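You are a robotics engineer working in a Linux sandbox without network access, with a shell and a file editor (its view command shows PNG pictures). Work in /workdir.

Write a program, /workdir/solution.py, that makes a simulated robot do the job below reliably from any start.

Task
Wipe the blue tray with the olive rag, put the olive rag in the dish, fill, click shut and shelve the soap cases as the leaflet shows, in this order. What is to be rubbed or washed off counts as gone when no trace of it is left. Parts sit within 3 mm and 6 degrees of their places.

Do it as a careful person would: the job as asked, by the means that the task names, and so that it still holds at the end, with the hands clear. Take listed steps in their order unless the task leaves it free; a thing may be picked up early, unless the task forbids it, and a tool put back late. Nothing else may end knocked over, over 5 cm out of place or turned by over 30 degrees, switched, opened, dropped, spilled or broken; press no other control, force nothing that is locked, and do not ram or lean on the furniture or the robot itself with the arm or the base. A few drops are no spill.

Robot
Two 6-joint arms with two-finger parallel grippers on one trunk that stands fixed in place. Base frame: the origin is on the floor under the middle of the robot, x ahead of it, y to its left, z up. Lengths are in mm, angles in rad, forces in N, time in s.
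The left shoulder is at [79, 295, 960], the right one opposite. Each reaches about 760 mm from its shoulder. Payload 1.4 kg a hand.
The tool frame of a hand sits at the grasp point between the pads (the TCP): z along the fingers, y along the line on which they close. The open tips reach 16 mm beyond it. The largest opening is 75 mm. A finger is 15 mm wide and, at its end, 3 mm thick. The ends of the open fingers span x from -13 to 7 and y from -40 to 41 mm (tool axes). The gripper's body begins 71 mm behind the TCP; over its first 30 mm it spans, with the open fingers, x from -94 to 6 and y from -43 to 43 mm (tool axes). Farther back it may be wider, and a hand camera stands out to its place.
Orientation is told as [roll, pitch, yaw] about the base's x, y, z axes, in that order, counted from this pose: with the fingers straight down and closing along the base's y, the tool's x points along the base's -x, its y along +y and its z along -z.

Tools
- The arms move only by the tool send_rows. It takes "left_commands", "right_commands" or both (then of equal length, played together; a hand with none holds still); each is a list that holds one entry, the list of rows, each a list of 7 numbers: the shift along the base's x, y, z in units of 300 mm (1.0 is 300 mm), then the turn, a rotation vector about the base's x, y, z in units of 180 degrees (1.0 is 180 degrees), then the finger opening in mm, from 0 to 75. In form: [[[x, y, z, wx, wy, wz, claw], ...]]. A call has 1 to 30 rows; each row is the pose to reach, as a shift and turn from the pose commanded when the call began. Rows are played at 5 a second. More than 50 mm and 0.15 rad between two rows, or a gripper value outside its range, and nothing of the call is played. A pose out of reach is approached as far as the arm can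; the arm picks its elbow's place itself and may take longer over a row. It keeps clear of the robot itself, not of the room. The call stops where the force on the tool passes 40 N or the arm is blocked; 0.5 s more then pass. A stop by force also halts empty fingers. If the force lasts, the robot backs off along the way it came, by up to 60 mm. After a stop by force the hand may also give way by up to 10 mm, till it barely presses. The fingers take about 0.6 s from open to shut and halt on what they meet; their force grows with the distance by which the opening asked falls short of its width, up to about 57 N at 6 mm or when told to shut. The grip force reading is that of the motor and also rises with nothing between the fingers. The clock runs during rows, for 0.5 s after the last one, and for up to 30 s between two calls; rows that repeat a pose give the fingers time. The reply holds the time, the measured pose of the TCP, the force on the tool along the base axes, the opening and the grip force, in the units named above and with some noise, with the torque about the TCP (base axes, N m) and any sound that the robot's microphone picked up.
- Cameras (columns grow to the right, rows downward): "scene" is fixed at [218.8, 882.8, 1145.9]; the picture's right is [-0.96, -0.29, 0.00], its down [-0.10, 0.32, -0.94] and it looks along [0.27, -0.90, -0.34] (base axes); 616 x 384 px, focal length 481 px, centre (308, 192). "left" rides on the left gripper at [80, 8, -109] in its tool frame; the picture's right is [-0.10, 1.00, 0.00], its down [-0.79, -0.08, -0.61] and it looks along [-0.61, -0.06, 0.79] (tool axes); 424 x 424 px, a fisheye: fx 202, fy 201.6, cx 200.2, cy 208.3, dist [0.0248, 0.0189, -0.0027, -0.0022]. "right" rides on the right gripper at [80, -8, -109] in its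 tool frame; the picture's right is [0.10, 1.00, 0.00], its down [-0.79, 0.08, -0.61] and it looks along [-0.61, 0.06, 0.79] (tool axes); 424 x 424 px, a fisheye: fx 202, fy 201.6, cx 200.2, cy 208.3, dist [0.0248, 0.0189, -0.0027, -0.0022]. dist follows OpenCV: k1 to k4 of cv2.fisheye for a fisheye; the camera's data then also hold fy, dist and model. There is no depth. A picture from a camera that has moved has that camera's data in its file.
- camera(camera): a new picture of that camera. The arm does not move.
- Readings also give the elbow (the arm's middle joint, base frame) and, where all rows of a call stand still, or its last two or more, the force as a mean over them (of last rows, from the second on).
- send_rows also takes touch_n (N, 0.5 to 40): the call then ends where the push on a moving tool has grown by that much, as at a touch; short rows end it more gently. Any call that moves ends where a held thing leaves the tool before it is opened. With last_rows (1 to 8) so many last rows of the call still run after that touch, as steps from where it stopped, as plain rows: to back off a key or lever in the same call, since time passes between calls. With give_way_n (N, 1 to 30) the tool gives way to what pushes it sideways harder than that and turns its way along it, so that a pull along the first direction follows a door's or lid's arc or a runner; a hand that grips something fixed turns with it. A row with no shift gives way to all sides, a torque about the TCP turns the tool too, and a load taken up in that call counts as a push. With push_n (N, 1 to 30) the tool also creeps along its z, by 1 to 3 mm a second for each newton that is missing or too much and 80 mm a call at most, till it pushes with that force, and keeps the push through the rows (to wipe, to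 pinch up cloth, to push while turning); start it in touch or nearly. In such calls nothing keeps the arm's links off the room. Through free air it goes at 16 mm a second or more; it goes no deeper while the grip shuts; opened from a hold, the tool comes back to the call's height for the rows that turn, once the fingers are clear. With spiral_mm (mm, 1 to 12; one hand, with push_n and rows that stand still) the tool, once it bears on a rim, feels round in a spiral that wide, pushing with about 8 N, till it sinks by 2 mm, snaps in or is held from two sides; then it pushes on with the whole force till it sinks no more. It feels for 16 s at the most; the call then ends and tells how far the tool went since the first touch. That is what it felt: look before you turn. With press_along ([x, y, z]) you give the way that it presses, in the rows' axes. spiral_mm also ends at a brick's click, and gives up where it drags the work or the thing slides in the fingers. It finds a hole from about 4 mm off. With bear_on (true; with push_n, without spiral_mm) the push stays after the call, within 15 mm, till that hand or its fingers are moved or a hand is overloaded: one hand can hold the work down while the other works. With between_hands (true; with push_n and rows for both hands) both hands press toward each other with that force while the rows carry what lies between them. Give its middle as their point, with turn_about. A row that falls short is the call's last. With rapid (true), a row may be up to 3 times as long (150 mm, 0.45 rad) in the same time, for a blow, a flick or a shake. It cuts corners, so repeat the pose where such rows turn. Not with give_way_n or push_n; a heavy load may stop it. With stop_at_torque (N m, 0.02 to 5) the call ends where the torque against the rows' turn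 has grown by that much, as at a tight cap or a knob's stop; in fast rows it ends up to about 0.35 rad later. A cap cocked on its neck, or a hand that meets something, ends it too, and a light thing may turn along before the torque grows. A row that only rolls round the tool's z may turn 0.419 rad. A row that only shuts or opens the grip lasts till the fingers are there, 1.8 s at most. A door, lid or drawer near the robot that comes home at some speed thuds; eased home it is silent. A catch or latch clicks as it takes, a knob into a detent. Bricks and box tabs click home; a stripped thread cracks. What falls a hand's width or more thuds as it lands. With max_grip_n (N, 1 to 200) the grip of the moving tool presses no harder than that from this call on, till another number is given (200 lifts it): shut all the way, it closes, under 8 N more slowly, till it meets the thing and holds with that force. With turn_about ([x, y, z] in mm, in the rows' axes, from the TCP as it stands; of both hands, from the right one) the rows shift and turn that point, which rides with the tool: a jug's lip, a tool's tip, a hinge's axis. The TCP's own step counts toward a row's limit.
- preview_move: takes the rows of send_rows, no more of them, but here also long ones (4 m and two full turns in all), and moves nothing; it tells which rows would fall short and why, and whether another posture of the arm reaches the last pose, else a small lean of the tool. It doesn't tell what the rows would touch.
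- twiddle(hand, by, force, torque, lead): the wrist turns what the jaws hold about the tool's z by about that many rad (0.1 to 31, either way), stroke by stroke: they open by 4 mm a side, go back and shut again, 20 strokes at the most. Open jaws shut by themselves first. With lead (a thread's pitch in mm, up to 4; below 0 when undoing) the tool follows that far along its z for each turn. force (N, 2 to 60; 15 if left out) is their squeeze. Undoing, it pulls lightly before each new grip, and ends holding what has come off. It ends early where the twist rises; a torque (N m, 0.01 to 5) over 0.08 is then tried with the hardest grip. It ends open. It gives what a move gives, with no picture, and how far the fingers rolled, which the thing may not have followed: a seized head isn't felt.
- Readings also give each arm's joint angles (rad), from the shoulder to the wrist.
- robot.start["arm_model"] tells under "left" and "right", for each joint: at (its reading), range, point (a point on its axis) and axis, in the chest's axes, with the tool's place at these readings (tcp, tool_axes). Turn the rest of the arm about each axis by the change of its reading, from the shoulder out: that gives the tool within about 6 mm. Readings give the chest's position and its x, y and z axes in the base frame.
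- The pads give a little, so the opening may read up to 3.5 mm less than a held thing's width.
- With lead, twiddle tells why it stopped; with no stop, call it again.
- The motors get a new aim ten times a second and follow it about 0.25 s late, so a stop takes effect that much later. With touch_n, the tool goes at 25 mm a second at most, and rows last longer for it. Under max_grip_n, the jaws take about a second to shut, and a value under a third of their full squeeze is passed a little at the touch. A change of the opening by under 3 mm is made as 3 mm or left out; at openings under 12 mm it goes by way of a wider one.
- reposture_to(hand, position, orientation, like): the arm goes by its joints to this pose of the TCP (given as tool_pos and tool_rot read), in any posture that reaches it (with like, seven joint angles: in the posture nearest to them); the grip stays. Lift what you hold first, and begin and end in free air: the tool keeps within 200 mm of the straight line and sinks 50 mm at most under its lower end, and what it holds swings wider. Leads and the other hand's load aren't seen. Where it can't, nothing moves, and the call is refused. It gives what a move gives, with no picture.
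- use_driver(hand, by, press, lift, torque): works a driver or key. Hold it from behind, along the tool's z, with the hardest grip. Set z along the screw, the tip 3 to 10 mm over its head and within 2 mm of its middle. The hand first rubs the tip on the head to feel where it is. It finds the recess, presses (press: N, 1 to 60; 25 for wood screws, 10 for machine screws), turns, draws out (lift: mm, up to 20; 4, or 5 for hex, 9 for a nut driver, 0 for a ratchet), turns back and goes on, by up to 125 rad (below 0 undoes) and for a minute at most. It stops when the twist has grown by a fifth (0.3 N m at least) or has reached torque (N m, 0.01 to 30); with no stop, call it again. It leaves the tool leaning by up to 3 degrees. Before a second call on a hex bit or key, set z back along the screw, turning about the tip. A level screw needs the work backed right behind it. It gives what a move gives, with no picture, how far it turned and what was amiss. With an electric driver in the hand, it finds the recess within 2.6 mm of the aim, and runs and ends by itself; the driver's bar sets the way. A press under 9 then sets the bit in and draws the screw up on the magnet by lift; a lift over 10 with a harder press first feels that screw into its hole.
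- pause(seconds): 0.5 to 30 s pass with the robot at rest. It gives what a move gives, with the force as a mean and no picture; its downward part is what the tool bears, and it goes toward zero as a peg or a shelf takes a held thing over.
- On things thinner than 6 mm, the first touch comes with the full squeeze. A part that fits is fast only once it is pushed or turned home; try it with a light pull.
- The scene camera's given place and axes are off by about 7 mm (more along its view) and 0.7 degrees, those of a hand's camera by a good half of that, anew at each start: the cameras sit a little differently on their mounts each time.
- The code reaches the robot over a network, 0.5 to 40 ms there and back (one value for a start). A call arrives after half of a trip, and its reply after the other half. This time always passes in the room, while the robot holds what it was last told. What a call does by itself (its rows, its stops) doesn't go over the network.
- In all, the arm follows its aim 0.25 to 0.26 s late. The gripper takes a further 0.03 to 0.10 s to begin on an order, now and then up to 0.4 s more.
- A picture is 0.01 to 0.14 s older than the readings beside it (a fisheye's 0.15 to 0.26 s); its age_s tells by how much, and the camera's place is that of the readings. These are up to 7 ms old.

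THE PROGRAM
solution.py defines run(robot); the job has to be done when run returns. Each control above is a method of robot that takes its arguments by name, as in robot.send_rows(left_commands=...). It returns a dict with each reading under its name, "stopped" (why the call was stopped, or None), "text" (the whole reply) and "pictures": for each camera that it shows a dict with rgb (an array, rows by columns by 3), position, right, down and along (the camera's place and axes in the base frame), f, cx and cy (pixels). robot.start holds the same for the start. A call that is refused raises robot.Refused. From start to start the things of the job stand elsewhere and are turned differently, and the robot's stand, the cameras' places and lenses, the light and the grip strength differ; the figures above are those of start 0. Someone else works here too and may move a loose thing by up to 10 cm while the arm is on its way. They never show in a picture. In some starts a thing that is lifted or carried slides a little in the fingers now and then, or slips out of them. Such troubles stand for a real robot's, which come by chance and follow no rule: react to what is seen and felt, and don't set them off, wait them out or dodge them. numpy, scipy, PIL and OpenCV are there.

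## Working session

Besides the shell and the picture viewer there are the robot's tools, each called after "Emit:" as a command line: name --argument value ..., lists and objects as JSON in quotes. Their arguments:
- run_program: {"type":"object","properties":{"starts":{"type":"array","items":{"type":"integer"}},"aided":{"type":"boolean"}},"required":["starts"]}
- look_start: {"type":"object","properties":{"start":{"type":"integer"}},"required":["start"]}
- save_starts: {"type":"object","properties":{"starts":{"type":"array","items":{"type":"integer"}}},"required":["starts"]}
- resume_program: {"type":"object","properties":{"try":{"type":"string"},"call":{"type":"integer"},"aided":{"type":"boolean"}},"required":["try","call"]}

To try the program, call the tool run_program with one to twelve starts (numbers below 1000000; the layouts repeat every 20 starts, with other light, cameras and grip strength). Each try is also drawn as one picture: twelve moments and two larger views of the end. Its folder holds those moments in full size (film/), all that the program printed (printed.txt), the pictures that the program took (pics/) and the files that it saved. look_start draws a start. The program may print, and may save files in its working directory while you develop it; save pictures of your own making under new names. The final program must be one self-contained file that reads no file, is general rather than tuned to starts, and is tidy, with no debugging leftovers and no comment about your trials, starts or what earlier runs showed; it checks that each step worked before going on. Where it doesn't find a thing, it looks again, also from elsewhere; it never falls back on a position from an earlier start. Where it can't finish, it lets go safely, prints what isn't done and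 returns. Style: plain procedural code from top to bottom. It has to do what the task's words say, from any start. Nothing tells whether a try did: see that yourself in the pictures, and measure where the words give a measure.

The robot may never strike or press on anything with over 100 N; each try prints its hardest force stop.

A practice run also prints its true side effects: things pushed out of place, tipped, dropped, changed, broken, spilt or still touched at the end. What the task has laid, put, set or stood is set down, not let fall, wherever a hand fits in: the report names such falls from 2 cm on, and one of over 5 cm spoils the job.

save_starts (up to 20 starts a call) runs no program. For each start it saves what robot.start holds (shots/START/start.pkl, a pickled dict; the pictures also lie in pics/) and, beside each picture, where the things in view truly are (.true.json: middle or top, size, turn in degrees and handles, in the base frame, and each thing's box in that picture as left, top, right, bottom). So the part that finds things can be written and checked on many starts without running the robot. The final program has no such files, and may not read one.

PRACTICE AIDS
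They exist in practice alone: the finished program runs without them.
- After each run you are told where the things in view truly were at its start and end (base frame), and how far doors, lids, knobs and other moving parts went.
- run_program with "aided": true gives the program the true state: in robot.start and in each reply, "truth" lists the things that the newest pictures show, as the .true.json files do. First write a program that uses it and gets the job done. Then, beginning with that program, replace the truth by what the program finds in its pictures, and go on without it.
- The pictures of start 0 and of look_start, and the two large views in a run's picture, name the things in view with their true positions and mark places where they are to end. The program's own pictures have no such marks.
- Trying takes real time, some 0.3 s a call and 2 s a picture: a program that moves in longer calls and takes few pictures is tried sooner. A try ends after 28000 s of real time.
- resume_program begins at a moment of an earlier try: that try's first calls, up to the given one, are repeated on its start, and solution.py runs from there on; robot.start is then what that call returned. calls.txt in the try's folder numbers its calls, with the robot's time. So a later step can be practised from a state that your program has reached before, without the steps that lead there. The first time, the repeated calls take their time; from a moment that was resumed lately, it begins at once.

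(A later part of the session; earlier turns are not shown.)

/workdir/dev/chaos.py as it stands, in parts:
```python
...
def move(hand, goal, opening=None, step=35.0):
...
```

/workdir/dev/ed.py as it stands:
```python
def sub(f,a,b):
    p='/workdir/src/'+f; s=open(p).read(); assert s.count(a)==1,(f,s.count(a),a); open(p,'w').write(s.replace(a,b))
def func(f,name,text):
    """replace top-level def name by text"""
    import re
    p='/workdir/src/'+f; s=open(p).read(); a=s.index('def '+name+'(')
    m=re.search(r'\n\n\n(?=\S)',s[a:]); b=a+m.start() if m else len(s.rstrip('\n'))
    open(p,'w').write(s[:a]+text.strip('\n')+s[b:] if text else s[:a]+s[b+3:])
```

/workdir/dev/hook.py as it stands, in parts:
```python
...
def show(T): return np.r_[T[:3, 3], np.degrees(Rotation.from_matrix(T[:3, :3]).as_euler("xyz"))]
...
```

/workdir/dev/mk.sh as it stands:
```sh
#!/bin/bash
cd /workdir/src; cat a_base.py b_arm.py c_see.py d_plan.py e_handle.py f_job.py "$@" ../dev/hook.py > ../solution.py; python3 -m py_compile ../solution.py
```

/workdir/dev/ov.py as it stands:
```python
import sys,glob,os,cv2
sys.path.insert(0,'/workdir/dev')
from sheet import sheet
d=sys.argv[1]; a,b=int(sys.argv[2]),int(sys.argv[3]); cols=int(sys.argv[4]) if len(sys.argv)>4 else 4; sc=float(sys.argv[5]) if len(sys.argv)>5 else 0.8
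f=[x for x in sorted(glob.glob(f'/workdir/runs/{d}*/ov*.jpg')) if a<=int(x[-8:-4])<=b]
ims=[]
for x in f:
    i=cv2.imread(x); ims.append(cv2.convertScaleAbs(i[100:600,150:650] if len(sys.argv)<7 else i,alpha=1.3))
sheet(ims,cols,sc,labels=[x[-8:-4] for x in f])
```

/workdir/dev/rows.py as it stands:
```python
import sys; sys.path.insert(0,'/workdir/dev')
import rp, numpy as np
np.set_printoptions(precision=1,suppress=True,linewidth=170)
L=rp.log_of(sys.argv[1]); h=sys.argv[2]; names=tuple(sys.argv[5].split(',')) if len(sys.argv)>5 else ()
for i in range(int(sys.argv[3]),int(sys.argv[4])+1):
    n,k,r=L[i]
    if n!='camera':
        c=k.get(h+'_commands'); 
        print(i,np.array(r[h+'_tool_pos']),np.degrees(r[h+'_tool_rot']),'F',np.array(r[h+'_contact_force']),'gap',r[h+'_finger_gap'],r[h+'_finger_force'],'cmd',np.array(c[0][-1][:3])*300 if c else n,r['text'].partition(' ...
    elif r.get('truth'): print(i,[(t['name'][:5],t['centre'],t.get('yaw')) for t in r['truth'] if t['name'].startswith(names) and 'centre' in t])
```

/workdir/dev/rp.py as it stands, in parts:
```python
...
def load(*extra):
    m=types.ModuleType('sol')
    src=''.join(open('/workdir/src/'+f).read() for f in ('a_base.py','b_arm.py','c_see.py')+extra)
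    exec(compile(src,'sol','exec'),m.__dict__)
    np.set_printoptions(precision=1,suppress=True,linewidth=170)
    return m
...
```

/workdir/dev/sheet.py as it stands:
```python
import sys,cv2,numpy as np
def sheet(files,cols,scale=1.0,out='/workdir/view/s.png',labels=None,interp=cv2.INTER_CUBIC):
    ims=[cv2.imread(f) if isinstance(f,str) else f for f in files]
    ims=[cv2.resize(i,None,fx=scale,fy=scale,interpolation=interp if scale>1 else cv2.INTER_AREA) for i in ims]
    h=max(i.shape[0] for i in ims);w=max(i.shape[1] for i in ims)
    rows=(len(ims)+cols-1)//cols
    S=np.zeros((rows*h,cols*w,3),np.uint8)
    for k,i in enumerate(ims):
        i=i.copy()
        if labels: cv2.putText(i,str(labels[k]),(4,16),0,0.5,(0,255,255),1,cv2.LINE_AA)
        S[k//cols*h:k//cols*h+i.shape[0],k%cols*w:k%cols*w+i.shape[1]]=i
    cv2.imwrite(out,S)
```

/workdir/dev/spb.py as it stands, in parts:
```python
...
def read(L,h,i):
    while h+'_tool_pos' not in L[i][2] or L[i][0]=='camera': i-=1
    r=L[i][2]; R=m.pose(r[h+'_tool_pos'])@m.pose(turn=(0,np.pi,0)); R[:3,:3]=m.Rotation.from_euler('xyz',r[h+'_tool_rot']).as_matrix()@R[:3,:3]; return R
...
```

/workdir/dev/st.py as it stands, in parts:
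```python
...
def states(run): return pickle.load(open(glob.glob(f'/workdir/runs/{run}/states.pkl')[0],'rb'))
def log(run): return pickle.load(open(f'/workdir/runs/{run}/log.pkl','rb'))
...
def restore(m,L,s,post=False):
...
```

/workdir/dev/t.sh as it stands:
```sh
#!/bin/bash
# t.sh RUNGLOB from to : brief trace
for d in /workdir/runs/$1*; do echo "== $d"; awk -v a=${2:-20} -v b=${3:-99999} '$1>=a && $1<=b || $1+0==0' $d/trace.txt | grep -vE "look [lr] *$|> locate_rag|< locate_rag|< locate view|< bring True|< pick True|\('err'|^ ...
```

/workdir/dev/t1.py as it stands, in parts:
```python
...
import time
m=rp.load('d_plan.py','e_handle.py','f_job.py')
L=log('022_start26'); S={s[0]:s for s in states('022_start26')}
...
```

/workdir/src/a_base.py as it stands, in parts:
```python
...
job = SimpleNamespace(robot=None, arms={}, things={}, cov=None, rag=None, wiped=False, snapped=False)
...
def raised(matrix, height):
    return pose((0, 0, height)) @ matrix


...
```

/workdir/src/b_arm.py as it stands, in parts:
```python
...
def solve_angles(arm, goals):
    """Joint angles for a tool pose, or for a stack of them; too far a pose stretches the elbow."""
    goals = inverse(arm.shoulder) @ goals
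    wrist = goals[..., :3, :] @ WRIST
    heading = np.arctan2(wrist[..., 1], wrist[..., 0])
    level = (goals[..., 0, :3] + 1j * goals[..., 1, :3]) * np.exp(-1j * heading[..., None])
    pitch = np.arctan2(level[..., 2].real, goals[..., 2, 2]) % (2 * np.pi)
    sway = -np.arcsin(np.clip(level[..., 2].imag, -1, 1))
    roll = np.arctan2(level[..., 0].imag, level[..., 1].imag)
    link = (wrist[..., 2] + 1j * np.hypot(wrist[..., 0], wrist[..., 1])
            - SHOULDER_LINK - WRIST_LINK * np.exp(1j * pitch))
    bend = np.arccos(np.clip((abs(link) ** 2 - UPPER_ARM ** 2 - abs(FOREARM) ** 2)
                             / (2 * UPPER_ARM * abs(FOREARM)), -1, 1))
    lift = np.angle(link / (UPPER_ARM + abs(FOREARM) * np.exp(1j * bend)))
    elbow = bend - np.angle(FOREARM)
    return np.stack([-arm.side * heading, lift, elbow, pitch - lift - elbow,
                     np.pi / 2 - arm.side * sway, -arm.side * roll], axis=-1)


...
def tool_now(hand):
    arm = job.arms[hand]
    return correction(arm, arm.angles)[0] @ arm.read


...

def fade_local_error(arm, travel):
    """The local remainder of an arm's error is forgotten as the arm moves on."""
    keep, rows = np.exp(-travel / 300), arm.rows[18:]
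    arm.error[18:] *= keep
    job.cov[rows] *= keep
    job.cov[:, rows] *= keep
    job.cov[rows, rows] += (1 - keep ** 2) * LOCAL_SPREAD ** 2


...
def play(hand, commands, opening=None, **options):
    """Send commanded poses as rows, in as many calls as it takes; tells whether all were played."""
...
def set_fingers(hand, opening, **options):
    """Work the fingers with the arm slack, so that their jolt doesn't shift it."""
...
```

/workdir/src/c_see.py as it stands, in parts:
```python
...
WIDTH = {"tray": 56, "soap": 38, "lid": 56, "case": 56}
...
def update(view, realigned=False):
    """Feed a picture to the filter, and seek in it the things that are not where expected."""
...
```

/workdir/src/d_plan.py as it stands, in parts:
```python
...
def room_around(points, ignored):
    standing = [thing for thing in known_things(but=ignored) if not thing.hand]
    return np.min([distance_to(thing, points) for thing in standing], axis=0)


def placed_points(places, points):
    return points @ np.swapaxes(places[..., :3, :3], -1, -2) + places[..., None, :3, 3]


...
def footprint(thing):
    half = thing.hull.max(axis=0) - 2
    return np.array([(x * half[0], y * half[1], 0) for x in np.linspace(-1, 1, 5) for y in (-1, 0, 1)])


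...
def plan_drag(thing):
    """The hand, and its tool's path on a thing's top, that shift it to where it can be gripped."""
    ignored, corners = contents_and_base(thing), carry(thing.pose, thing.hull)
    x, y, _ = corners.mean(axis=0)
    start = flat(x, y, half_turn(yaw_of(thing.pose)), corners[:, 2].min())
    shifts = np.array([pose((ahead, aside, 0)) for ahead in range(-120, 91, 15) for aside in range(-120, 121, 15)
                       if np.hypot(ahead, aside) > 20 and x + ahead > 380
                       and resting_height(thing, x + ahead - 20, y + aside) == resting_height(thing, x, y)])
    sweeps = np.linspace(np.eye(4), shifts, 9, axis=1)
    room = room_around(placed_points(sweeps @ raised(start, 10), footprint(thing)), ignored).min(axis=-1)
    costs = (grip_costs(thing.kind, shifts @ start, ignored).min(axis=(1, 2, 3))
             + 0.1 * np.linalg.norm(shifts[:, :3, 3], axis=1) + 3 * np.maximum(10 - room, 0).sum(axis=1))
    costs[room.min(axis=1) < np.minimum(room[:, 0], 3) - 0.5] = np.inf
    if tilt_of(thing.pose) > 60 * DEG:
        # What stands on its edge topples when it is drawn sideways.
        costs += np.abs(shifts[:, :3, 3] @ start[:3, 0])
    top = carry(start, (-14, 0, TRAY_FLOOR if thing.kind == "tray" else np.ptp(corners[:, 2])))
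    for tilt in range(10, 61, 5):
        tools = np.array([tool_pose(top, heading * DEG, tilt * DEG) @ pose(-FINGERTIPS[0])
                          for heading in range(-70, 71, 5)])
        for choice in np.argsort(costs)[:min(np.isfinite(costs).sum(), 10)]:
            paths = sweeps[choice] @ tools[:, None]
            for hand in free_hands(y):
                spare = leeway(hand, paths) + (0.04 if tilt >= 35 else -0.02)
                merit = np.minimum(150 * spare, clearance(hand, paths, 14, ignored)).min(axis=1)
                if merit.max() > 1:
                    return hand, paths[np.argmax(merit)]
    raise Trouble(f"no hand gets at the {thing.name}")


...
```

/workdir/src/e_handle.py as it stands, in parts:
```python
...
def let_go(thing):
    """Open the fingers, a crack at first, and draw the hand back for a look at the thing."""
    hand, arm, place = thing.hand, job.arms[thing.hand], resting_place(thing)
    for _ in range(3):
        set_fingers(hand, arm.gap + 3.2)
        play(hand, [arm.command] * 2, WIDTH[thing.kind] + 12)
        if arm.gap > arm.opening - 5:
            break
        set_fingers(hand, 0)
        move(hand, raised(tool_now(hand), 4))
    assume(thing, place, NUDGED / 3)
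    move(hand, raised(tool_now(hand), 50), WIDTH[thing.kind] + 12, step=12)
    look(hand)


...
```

```bash
cd /workdir; dev/t.sh 025_start28 400 640 | cut -c1-190 | grep -v "look . *$" | head -70; dev/t.sh 025_start27 795 900 | cut -c1-230 | grep -E "realign|JUMP" 
```

```text
== /workdir/runs/025_start28
 401 > bring green tray [left tilt 10 x -2 cost 0 head -31>60] 
 411 vs goal [1.8 0.6 4. 0.2 0.2 0.1] gap 55.4
 412 > let_go green tray
 418 lies at [384.6 226. 740. -0. 0. 59.7]
 418 > best_spot green tray 
 418 < best_spot [ 417. -378. 740. 0. 0. -15.] 73.50
 418 > pick green tray [right tilt 35 x -6 cost 25 head 60>-15]
 443 > bring green tray [right tilt 35 x -6 cost 25 head 60>-15] 
 455 vs goal [-0.3 2.2 1.3 0.2 0.1 0.5] gap 55.4
 456 > let_go green tray
 462 lies at [ 418.6 -375.3 740. 0. -0. -13.6]
 462 > pick purple soap [right tilt 35 x -6 cost 25 head 4>-14]
 478 > bring purple soap [right tilt 35 x -6 cost 25 head 4>-14] green tray
 518 vs goal [ 0. 0.1 10.1 0.1 -3.2 -0.2] gap 37.7
 518 > let_go purple soap
 539 look r lid1:0.74 LOST green tray,purple soap 
 539 lies at [ 423.3 -377.4 742.6 0. 0. -14.5]
 539 > locate purple soap
 542 look r LOST green tray,purple soap 
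 545 look r LOST green tray,purple soap 
 548 look r shelf:0.55 LOST green tray,purple soap 
 551 look r bluet:0.77 LOST green tray JUMP purple soap:[-36.1 333.6 41.6 -33.2 -3.9 -57.3]
 551 > move_to_free_spot purple soap 
 551 > best_spot purple soap 
 551 < best_spot [449. 420. 740. 0. 0. 45.] 31.80
 551 > pick purple soap [left tilt 40 x -6 cost 32 head -72>45]
 554 REPLY send_rows None ["left hand out of reach, approached as far as the arm can: row 17 (row 17: the arm can't take that pose from this posture; short by 7.0 mm and 0.017 rad)"] [-1.1, 
 557 look l LOST green tray,purple soap 
 558 REPLY send_rows None ["left hand out of reach, approached as far as the arm can: row 2 (row 2: the arm can't take that pose from this posture; short by 21.0 mm and 0.017 rad)"] [0.9, -0
 559 < pick False
 559 > locate purple soap
 564 look r LOST green tray,purple soap 
 568 look l LOST green tray,purple soap 
 572 look r lid2:0.70 LOST green tray,purple soap 
 575 look r purpl:0.79 LOST green tray JUMP purple soap:[282.6 155.8 70. 24.6 8.4 -1.4]
 575 > move_to_free_spot purple soap 
 575 > best_spot purple soap 
 575 < best_spot [385. 182. 740. 0. 0. -15.] inf
 575 > drag purple soap
 578 look r LOST green tray,purple soap 
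 578 > locate purple soap
 581 look r LOST green tray,purple soap 
 584 look r lid2:0.79 LOST green tray,purple soap 
 587 look r shelf:0.57 LOST green tray,purple soap 
 590 look r LOST green tray JUMP purple soap:[-273.1 -170.7 -50.7 14.8 3.3 -171.6]
 590 > move_to_free_spot purple soap 
 590 > best_spot purple soap 
 590 < best_spot [449. 392. 740. 0. 0. -45.] 28.87
 590 > pick purple soap [left tilt 35 x -6 cost 29 head -69>-45]
 595 look l lid2:0.78 lid1:0.79 LOST green tray,purple soap 
 596 REPLY send_rows None ["left hand out of reach, approached as far as the arm can: row 2 (row 2: the arm can't take that pose from this posture; short by 11.0 mm and 0.0 rad)"] [0.6, -0.1
 597 < pick False
 597 > locate purple soap
 602 look r shelf:0.80 LOST green tray,purple soap 
 607 look l lid1:0.78 LOST green tray,purple soap 
 610 REPLY send_rows None ['heard: thud'] [-1.2, -1.5, -1.2] [-3.2, 0.0, -0.6]
 612 look r lid2:0.75 LOST lid 3 JUMP lid 1:[ 0.2 -6.6 0. 0. -0. 5.6] green tray:[ 43.6 115.5 0. 0. 0. 44.6] purple soap:[ -52.6 86.1 -60.2 12.9 -18.8 -125.9]
 612 > soap_offset green tray
 612 < soap_offset inf
 612 TRUE soap in tray [ 8.2 179.2] 750.0 135.0 seen [ 9.8 177. ]
 612 > stage green tray
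 612 > locate lid 3
 615 look r JUMP lid 3:[-29.9 -8.5 -0.1 0.1 -0. -4.5]
 615 > move_to_free_spot purple soap 
 615 > best_spot purple soap 
 615 < best_spot [ 497. -406. 740. 0. 0. 45.] inf
 615 > drag purple soap
 631 > soap_offset green tray
 631 < soap_offset inf
 800 look r JUMP pink tray:[-12.5 12. 0. 0. -0. 9.1]
 806 > realign
 822 look r pinkt:0.93 bluet:0.60 JUMP shelf:[ 8. -1.1 -0. -0. -0. -0.4] dish:[ 1.4 -10.6 -0. 0. 0. -0.4]
 836 look r pinkt:0.99 JUMP blue tray:[ 7.5 0.2 0. 0. -0. 0.7]
 846 > realign
 895 look l bluet:0.53 JUMP dish:[-0.5 12.1 -0. 0. 0. 0. ]
 898 > realign
```

```bash
cd /workdir; dev/t.sh 025_start28 476 540 | cut -c1-190; cd dev; python3 rows.py 025_start28 right 508 539 | cut -c1-200; cd ..; python3 dev/ov.py 025_start28 476 542 4 0.4 1
```

```text
== /workdir/runs/025_start28
 478 > bring purple soap [right tilt 35 x -6 cost 25 head 4>-14] green tray
 518 vs goal [ 0. 0.1 10.1 0.1 -3.2 -0.2] gap 37.7
 518 > let_go purple soap
 539 look r lid1:0.74 LOST green tray,purple soap 
 539 lies at [ 423.3 -377.4 742.6 0. 0. -14.5]
 539 > locate purple soap
508 []
509 [ 421.8 -372.2  779.8] [  0.1 -38.  -13.9] F [ 0.9 -0.2 -0.9] gap 37.7 9.6 cmd [ 1.9 -0.3  3.7] 
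510 [ 420.4 -372.5  779.2] [  0.1 -37.7 -13.4] F [ 1.4  0.3 -0.4] gap 37.7 9.2 cmd [-2.1 -0.  -0.3] 
511 [ 420.5 -372.4  779.3] [ -0.3 -37.7 -13.5] F [ 0.2 -0.1 -0.2] gap 37.7 9.1 cmd [0.3 0.6 0.8] 
512 [ 420.3 -373.   779.4] [  0.1 -37.7 -14.1] F [ 1.2  0.1 -0.8] gap 37.7 9.2 cmd [ 0.1 -0.2  0.8] 
513 [ 418.1 -371.9  778.8] [ -0.2 -37.4 -13.8] F [-0.4 -0.4 -0.9] gap 37.7 9.0 cmd [ 0.1 -0.   0.9] 
514 [ 420.9 -372.9  778.2] [ -0.2 -38.3 -13.9] F [-0.5 -0.4  0.8] gap 37.7 9.1 cmd [-0.2 -0.2 -6.6] 
515 [ 420.3 -373.1  778.1] [ -0.2 -38.2 -14. ] F [ 0.3  0.6 -1.1] gap 37.7 9.1 cmd [-0.9 -0.2  2.9] 
516 [ 419.8 -373.2  777.9] [ -0.2 -38.1 -14. ] F [-0.6  0.1 -0.4] gap 37.7 9.4 cmd [ 0.1 -0.4  0.8] 
517 [ 419.8 -373.2  777.9] [ -0.2 -38.1 -14. ] F [ 0.9  0.4 -1. ] gap 37.7 8.9 cmd pause 
518 []
519 [ 420.1 -371.9  775.1] [ -0.1 -38.2 -13.6] F [ 0.4  0.  -0.2] gap 37.7 8.7 cmd [-0.8  2.9 -6.6] 
520 [ 419.9 -372.2  774.9] [ -0.3 -38.2 -13.7] F [0.3 0.3 0.9] gap 38.9 0.1 cmd [0. 0. 0.] 
521 [ 420.1 -372.   775. ] [ -0.2 -38.3 -13.6] F [ 0.1 -0.7  1.6] gap 38.9 0.0 cmd [0. 0. 0.] 
522 [ 420.9 -371.8  774.9] [ -0.2 -38.6 -13.5] F [-0.3 -0.3  2. ] gap 38.9 0.0 cmd [ 0.3  1.2 -2.9] 
523 [ 421.1 -371.6  774.6] [ -0.1 -38.6 -13.5] F [-1.2  1.3  2. ] gap 37.4 8.0 cmd [0. 0. 0.] 
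524 [ 421.5 -371.2  775.5] [ -0.1 -38.8 -13.5] F [ 1.4  0.2 -0.3] gap 37.4 7.6 cmd [2.6 0.1 7. ] 
525 [ 423.2 -371.2  775.3] [ -0.1 -39.2 -13.4] F [-0.2 -0.3  1.3] gap 37.4 7.3 cmd [-1.2  0.7 -6.5] 
526 [ 423.3 -371.3  775.4] [ -0.1 -39.2 -13.4] F [-0.4  0.6  0.4] gap 38.9 0.0 cmd [0. 0. 0.] 
527 [ 423.4 -371.2  775.3] [ -0.1 -39.3 -13.3] F [-0.4  0.3  1.6] gap 38.9 0.0 cmd [0. 0. 0.] 
528 [ 424.4 -370.6  775.5] [ -0.1 -39.8 -13.3] F [0.3 0.1 2.1] gap 38.9 0.1 cmd [ 1.9  0.  -0.2] 
529 [ 424.4 -370.6  775.6] [  0.1 -39.8 -13.3] F [-0.7 -1.   0.5] gap 37.4 7.1 cmd [0. 0. 0.] 
530 [ 424.5 -370.3  776. ] [  0.  -39.8 -13.2] F [ 0.4 -1.  -0.3] gap 37.4 7.3 cmd [2.6 0.3 7.7] 
531 [ 426.2 -370.2  775.5] [  0.  -40.5 -13.1] F [0.2 0.7 1.6] gap 37.4 7.1 cmd [-1.5  0.6 -7. ] 
532 [ 425.7 -370.3  775.4] [ -0.2 -40.3 -13. ] F [-1.2 -1.1  0.8] gap 38.9 0.1 cmd [0. 0. 0.] 
533 [ 425.8 -370.1  775.4] [ -0.1 -40.4 -13.1] F [-1.2  0.9  2.5] gap 38.9 0.1 cmd [0. 0. 0.] 
534 [ 427.2 -370.2  775.4] [ -0.1 -41.  -13.1] F [-0.7  0.3  1.8] gap 38.9 0.1 cmd [ 1.3  0.2 -0.6] 
535 [ 427.2 -370.1  775.4] [  0.  -41.  -13.1] F [-0.5  0.7  1.3] gap 37.4 7.8 cmd [0. 0. 0.] 
536 [ 427.  -369.9  775.8] [  0.  -40.9 -13. ] F [ 0.5 -1.9  0.5] gap 37.4 7.9 cmd [ 2.9 -0.3  7.3] 
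537 [ 422.1 -368.1  818. ] [  0.  -40.  -12.9] F [ 0.  -0.1 -1.6] gap 38.9 0.1 cmd [ 1.7 -0.  48.1] 
538 [ 422.2 -368.1  818. ] [  0.  -40.  -12.9] F [-1.1  0.  -1.4] gap 38.9 0.0 cmd pause 
539 []
```

View /workdir/view/s.png

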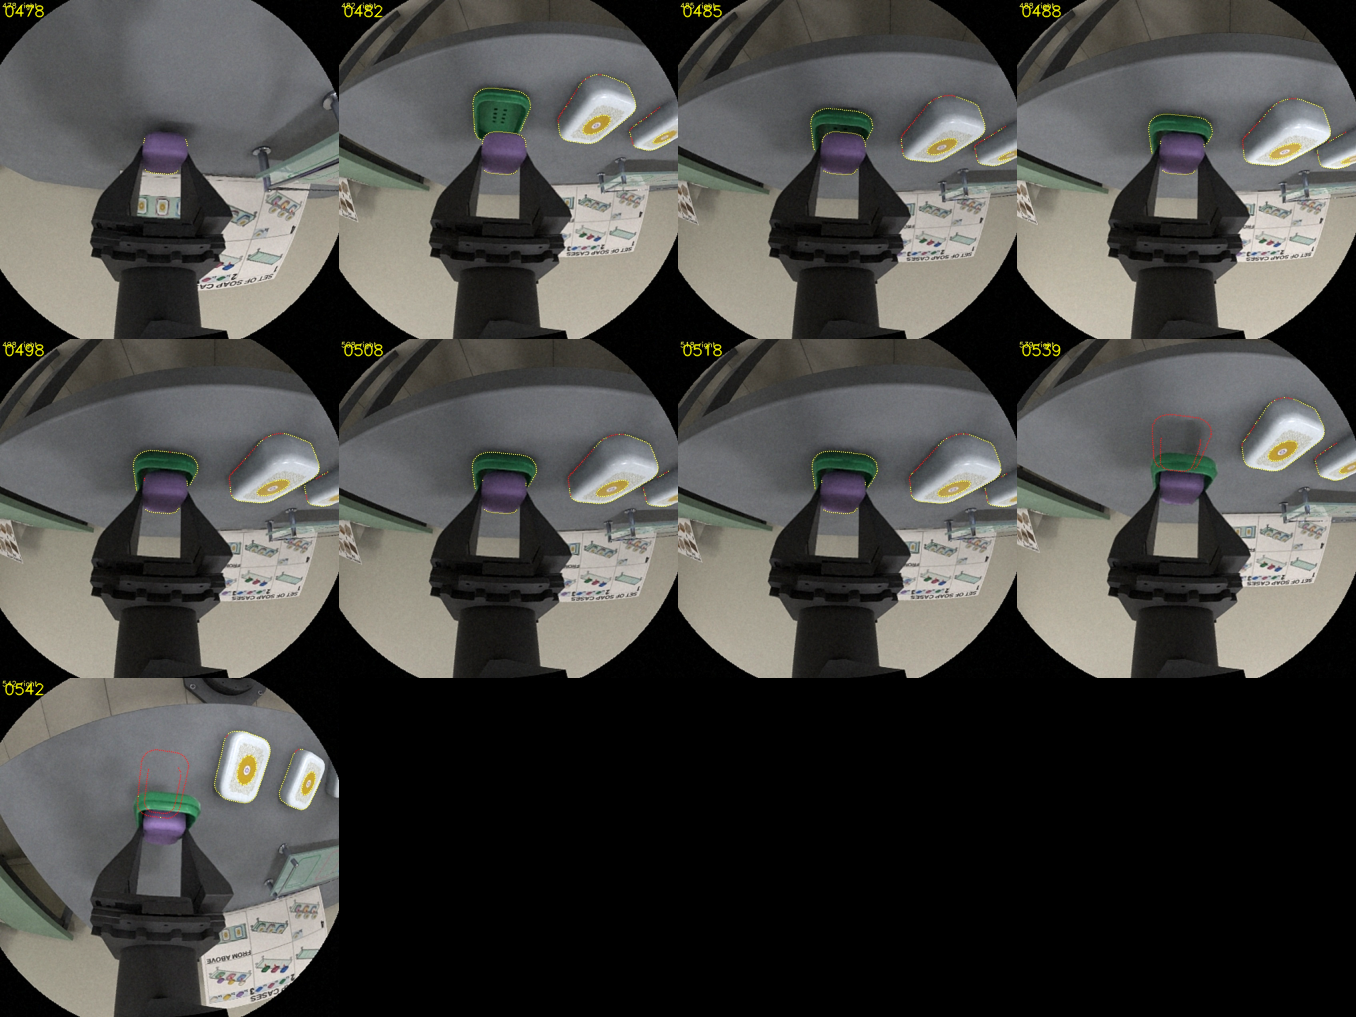

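```bash
cd /workdir/dev; cat > sink.py <<'EOF'
import pickle,sys,numpy as np,glob
np.set_printoptions(precision=1,suppress=True,linewidth=200)
for d in sorted(sum((glob.glob('../runs/%s_*'%r) for r in sys.argv[1:]),[])):
    try: L=pickle.load(open(d+'/log.pkl','rb'))
    except Exception: continue
    out=[]
    for i,(n,k,r) in enumerate(L):
        if n!='send_rows' or L[i-1][0]!='send_rows': continue
        for h in ('left','right'):
            if h+'_commands' in k and h+'_commands' in L[i-1][1]:
                c=k[h+'_commands'][0][0][6]; p=L[i-1][1][h+'_commands'][0][0]
                if p[6]==0 and 36<c<44:
                    P=lambda j:np.array(L[j][2][h+'_tool_pos']) if h+'_tool_pos' in L[j][2] else P(j-1)
                    out.append("%s lead%.0f dz%.1f/%.1f g%.0f"%(h[0],-p[2]*300,(P(i-1)-P(i-2))[2],(P(i+1)-P(i-1))[2],L[i+1][2][h+'_finger_gap']))
    print(d[8:],'; '.join(out))
EOF
python3 sink.py 021 022 023 024 025 | cut -c1-200
```

```text
021_start10 r lead0 dz-0.1/0.0 g51; r lead-0 dz-0.5/0.1 g51; r lead0 dz-0.6/-2.0 g51
021_start13 r lead-0 dz0.0/0.0 g50; r lead1 dz-0.1/0.0 g50; l lead5 dz-0.5/0.0 g50; r lead1 dz-0.1/3.6 g50
021_start16 r lead1 dz-0.1/0.0 g50; r lead0 dz-1.2/2.7 g50; r lead1 dz-0.1/0.0 g50
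021_start17 r lead-4 dz0.2/0.0 g51; r lead0 dz0.0/0.0 g50; r lead1 dz-0.6/-0.1 g51
021_start7 r lead-0 dz0.2/-0.3 g50; l lead-5 dz0.5/-0.1 g50; r lead1 dz-1.4/0.6 g50; r lead1 dz-0.9/0.4 g50
021_start8 r lead-0 dz-0.3/-0.1 g50; l lead-6 dz0.3/0.1 g50; r lead2 dz-0.1/0.0 g50; l lead-3 dz0.2/0.0 g50; r lead-5 dz-0.4/0.6 g50; l lead-2 dz0.0/0.0 g50
022_start22 
022_start26 r lead0 dz0.2/0.0 g50; r lead0 dz-0.8/0.1 g50; r lead-1 dz-0.1/0.1 g50; l lead-4 dz0.2/-0.1 g50
022_start31 r lead0 dz-0.1/1.7 g50; r lead-3 dz0.2/0.0 g50; r lead2 dz-0.4/0.0 g50; l lead0 dz-0.1/0.1 g50; r lead-4 dz0.0/-1.0 g50
022_start39 r lead2 dz0.0/-0.1 g50; l lead0 dz0.0/0.1 g50; r lead0 dz-2.1/0.7 g50; l lead-0 dz0.0/0.0 g50; r lead0 dz0.1/-0.3 g50; l lead-0 dz-0.1/0.1 g50
023_start21 r lead1 dz-0.1/0.0 g50; r lead9 dz-1.0/0.5 g50; r lead1 dz-0.5/-0.2 g50
023_start22 r lead-0 dz0.1/0.0 g50; r lead-1 dz0.1/0.0 g50; r lead5 dz1.1/1.5 g50
023_start23 r lead3 dz-0.3/-0.1 g50; r lead0 dz0.0/0.0 g50; l lead1 dz-0.1/-0.1 g50; r lead6 dz-1.4/0.1 g50; r lead5 dz-0.5/0.0 g50; l lead5 dz-0.6/0.1 g50
023_start24 r lead0 dz-0.4/0.8 g50; r lead6 dz-2.6/0.2 g50; r lead-0 dz0.1/0.0 g50; r lead0 dz-1.1/-1.0 g50
023_start25 
023_start26 r lead-0 dz0.0/0.0 g50; r lead1 dz0.0/-0.1 g50; r lead-7 dz-0.4/0.0 g50; r lead3 dz-0.6/0.0 g50
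024_start21 r lead-8 dz-1.7/-0.4 g50; r lead1 dz0.0/-0.1 g50; r lead-7 dz0.8/0.1 g50; r lead1 dz-0.2/0.1 g50; l lead-0 dz0.0/-0.1 g50
024_start22 r lead8 dz-0.4/0.0 g50; r lead-0 dz0.5/-0.2 g50; r lead-0 dz-0.1/0.1 g50; l lead-0 dz-0.8/0.1 g50
024_start24 r lead-1 dz0.1/0.1 g50; l lead-0 dz0.2/0.0 g50; r lead0 dz-1.5/-0.1 g50; r lead-0 dz0.2/0.0 g50; r lead-0 dz-0.2/-0.2 g50
024_start25 
025_start25 r lead-4 dz0.1/0.0 g50; r lead0 dz0.0/-0.6 g50; r lead0 dz-0.1/0.3 g50; r lead1 dz-0.4/-0.3 g50; l lead-0 dz0.0/0.2 g51
025_start27 l lead-0 dz0.0/0.0 g50; r lead-0 dz-0.2/0.0 g50; r lead6 dz-0.6/-0.1 g50
025_start28 r lead2 dz0.0/0.5 g50; l lead7 dz-0.7/-0.8 g50; r lead7 dz-1.9/1.2 g50; r lead7 dz-2.8/-0.1 g39; r lead6 dz-0.2/0.0 g39; r lead7 dz-0.5/-0.1 g39; r lead1 dz-0.2/-0.1 g50
025_start29 r lead0 dz0.0/0.0 g50; l lead-0 dz0.2/-0.1 g50; r lead-3 dz-0.5/0.2 g50
```

```bash
cd /workdir; cat > /tmp/e4.py <<'EOF'
import sys; sys.path.insert(0,'dev')
from ed import *
E='e_handle.py'; D='d_plan.py'
sub(E,'''    for _ in range(3):
        set_fingers(hand, arm.gap + 3.2)
        play(hand, [arm.command] * 2, WIDTH[thing.kind] + 12)
        if arm.gap > arm.opening - 5:
            break
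        set_fingers(hand, 0)
        move(hand, raised(tool_now(hand), 4))
''','''    set_fingers(hand, arm.gap + 3.2)
    for rise in (9, 4, 4, 4, 4):
        play(hand, [arm.command] * 2, WIDTH[thing.kind] + 12)
        if arm.gap > arm.opening - 5 or thing.kind != "soap":
            break
        # The fingertips are inside the tray's rim, and would take the tray along.
        play(hand, [arm.command] * 2, 0)
        play(hand, [raised(arm.command, rise)] * 3)
''')
sub(D,'''    room = room_around(placed_points(sweeps @ raised(start, 10), footprint(thing)), ignored).min(axis=-1)
''','''    room, core_room = (room_around(placed_points(sweeps @ raised(start, 10), share * footprint(thing)),
                                   ignored).min(axis=-1) for share in (1, 0.6))
''')
sub(D,'''    costs[room.min(axis=1) < np.minimum(room[:, 0], 3) - 0.5] = np.inf
''','''    costs[room.min(axis=1) < np.minimum(room[:, 0], 3) - 0.5] += 500
    costs[core_room.min(axis=1) < np.minimum(core_room[:, 0], 1)] = np.inf
''')
EOF
python3 /tmp/e4.py; cd dev; cat > /tmp/t.py <<'EOF'
import sys; sys.path.insert(0,'/workdir/dev')
from st import *
m=rp.load('d_plan.py')
run='025_start29'; L=log(run); S={s[0]:s for s in states(run)}
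v=restore(m,L,S[377]); m.update(v)
t=m.job.things['purple soap']
print(rp.show(t.pose), rp.show(m.job.things['blue tray'].pose), [rp.show(x.pose) for x in m.job.things.values() if x.kind=='lid'])
h,p=m.plan_drag(t); print(h, rp.show(p[0]), rp.show(p[-1]))
EOF
python3 /tmp/t.py 2>&1 | tail -5
```

```text
[409.2 -95.5 740.    0.    0.    0.5] [413.2 -40.9 740.    0.    0.1  11.8] [array([ 439.2, -148.5,  739.9,    0. ,    0. ,    1.5]), array([ 365.1, -239.5,  740. ,   -0. ,   -0. ,  -12.6]), array([ 348. , -357. ,  740. ,   -0. ,    0. ,   -7.8])]
right [ 398.5  -94.4  777.  -180.    10.  -160. ] [ 473.5  -94.4  777.  -180.    10.  -160. ]
```

```bash
cd /workdir; cat > dev/lint.py <<'EOF'
import ast,re,collections
src=''.join(open('/workdir/src/'+f).read() for f in 'a_base.py b_arm.py c_see.py d_plan.py e_handle.py f_job.py'.split())
t=ast.parse(src)
loads=collections.Counter(n.id for n in ast.walk(t) if isinstance(n,ast.Name) and isinstance(n.ctx,ast.Load))
import builtins
defs=set()
for n in t.body:
    if isinstance(n,(ast.FunctionDef,ast.ClassDef)): defs.add(n.name)
    elif isinstance(n,ast.Assign): defs|={x.id for x in ast.walk(n.targets[0]) if isinstance(x,ast.Name)}
    elif isinstance(n,(ast.Import,ast.ImportFrom)): defs|={a.asname or a.name for a in n.names}
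print('unused',[d for d in defs if not loads[d]])
for f in [n for n in t.body if isinstance(n,ast.FunctionDef)]:
    st={n.id for n in ast.walk(f) if isinstance(n,ast.Name) and isinstance(n.ctx,ast.Store)}|{a.arg for a in ast.walk(f) if isinstance(a,ast.arg)}|{n.name for n in ast.walk(f) if isinstance(n,(ast.FunctionDef,ast.ExceptHandler)) and n is not f and n.name}
    ld={n.id for n in ast.walk(f) if isinstance(n,ast.Name) and isinstance(n.ctx,ast.Load)}
    if st-ld-{'_'}: print(f.name,'unused locals',st-ld-{'_'})
    if ld-st-defs-set(dir(builtins)): print(f.name,'UNDEFINED',ld-st-defs-set(dir(builtins)))
    if st&defs: print(f.name,'shadows',st&defs)
for i,l in enumerate(src.split('\n'),1):
    if len(l)>120: print('long',i,len(l),l[:60])
print(len(src.split('\n')),'lines')
EOF
python3 dev/lint.py
```

```text
unused ['run']
solve_angles shadows {'lift'}
fade_local_error shadows {'travel'}
1904 lines
```

```bash
cd /workdir; cat > /tmp/e5.py <<'EOF'
import sys; sys.path.insert(0,'dev')
from ed import *
B='b_arm.py'
sub(B,'    lift = np.angle(link','    upper = np.angle(link')
sub(B,'heading, lift, elbow, pitch - lift - elbow,','heading, upper, elbow, pitch - upper - elbow,')
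sub(B,'def fade_local_error(arm, travel):','def fade_local_error(arm, distance):')
sub(B,'np.exp(-travel / 300)','np.exp(-distance / 300)')
EOF
python3 /tmp/e5.py; python3 dev/lint.py; dev/mk.sh; df -h /workdir | tail -1; du -sh runs
```

```text
unused ['run']
1904 lines
/dev/vda        252G  9.9G   72G  13% /
8.4G	runs
```

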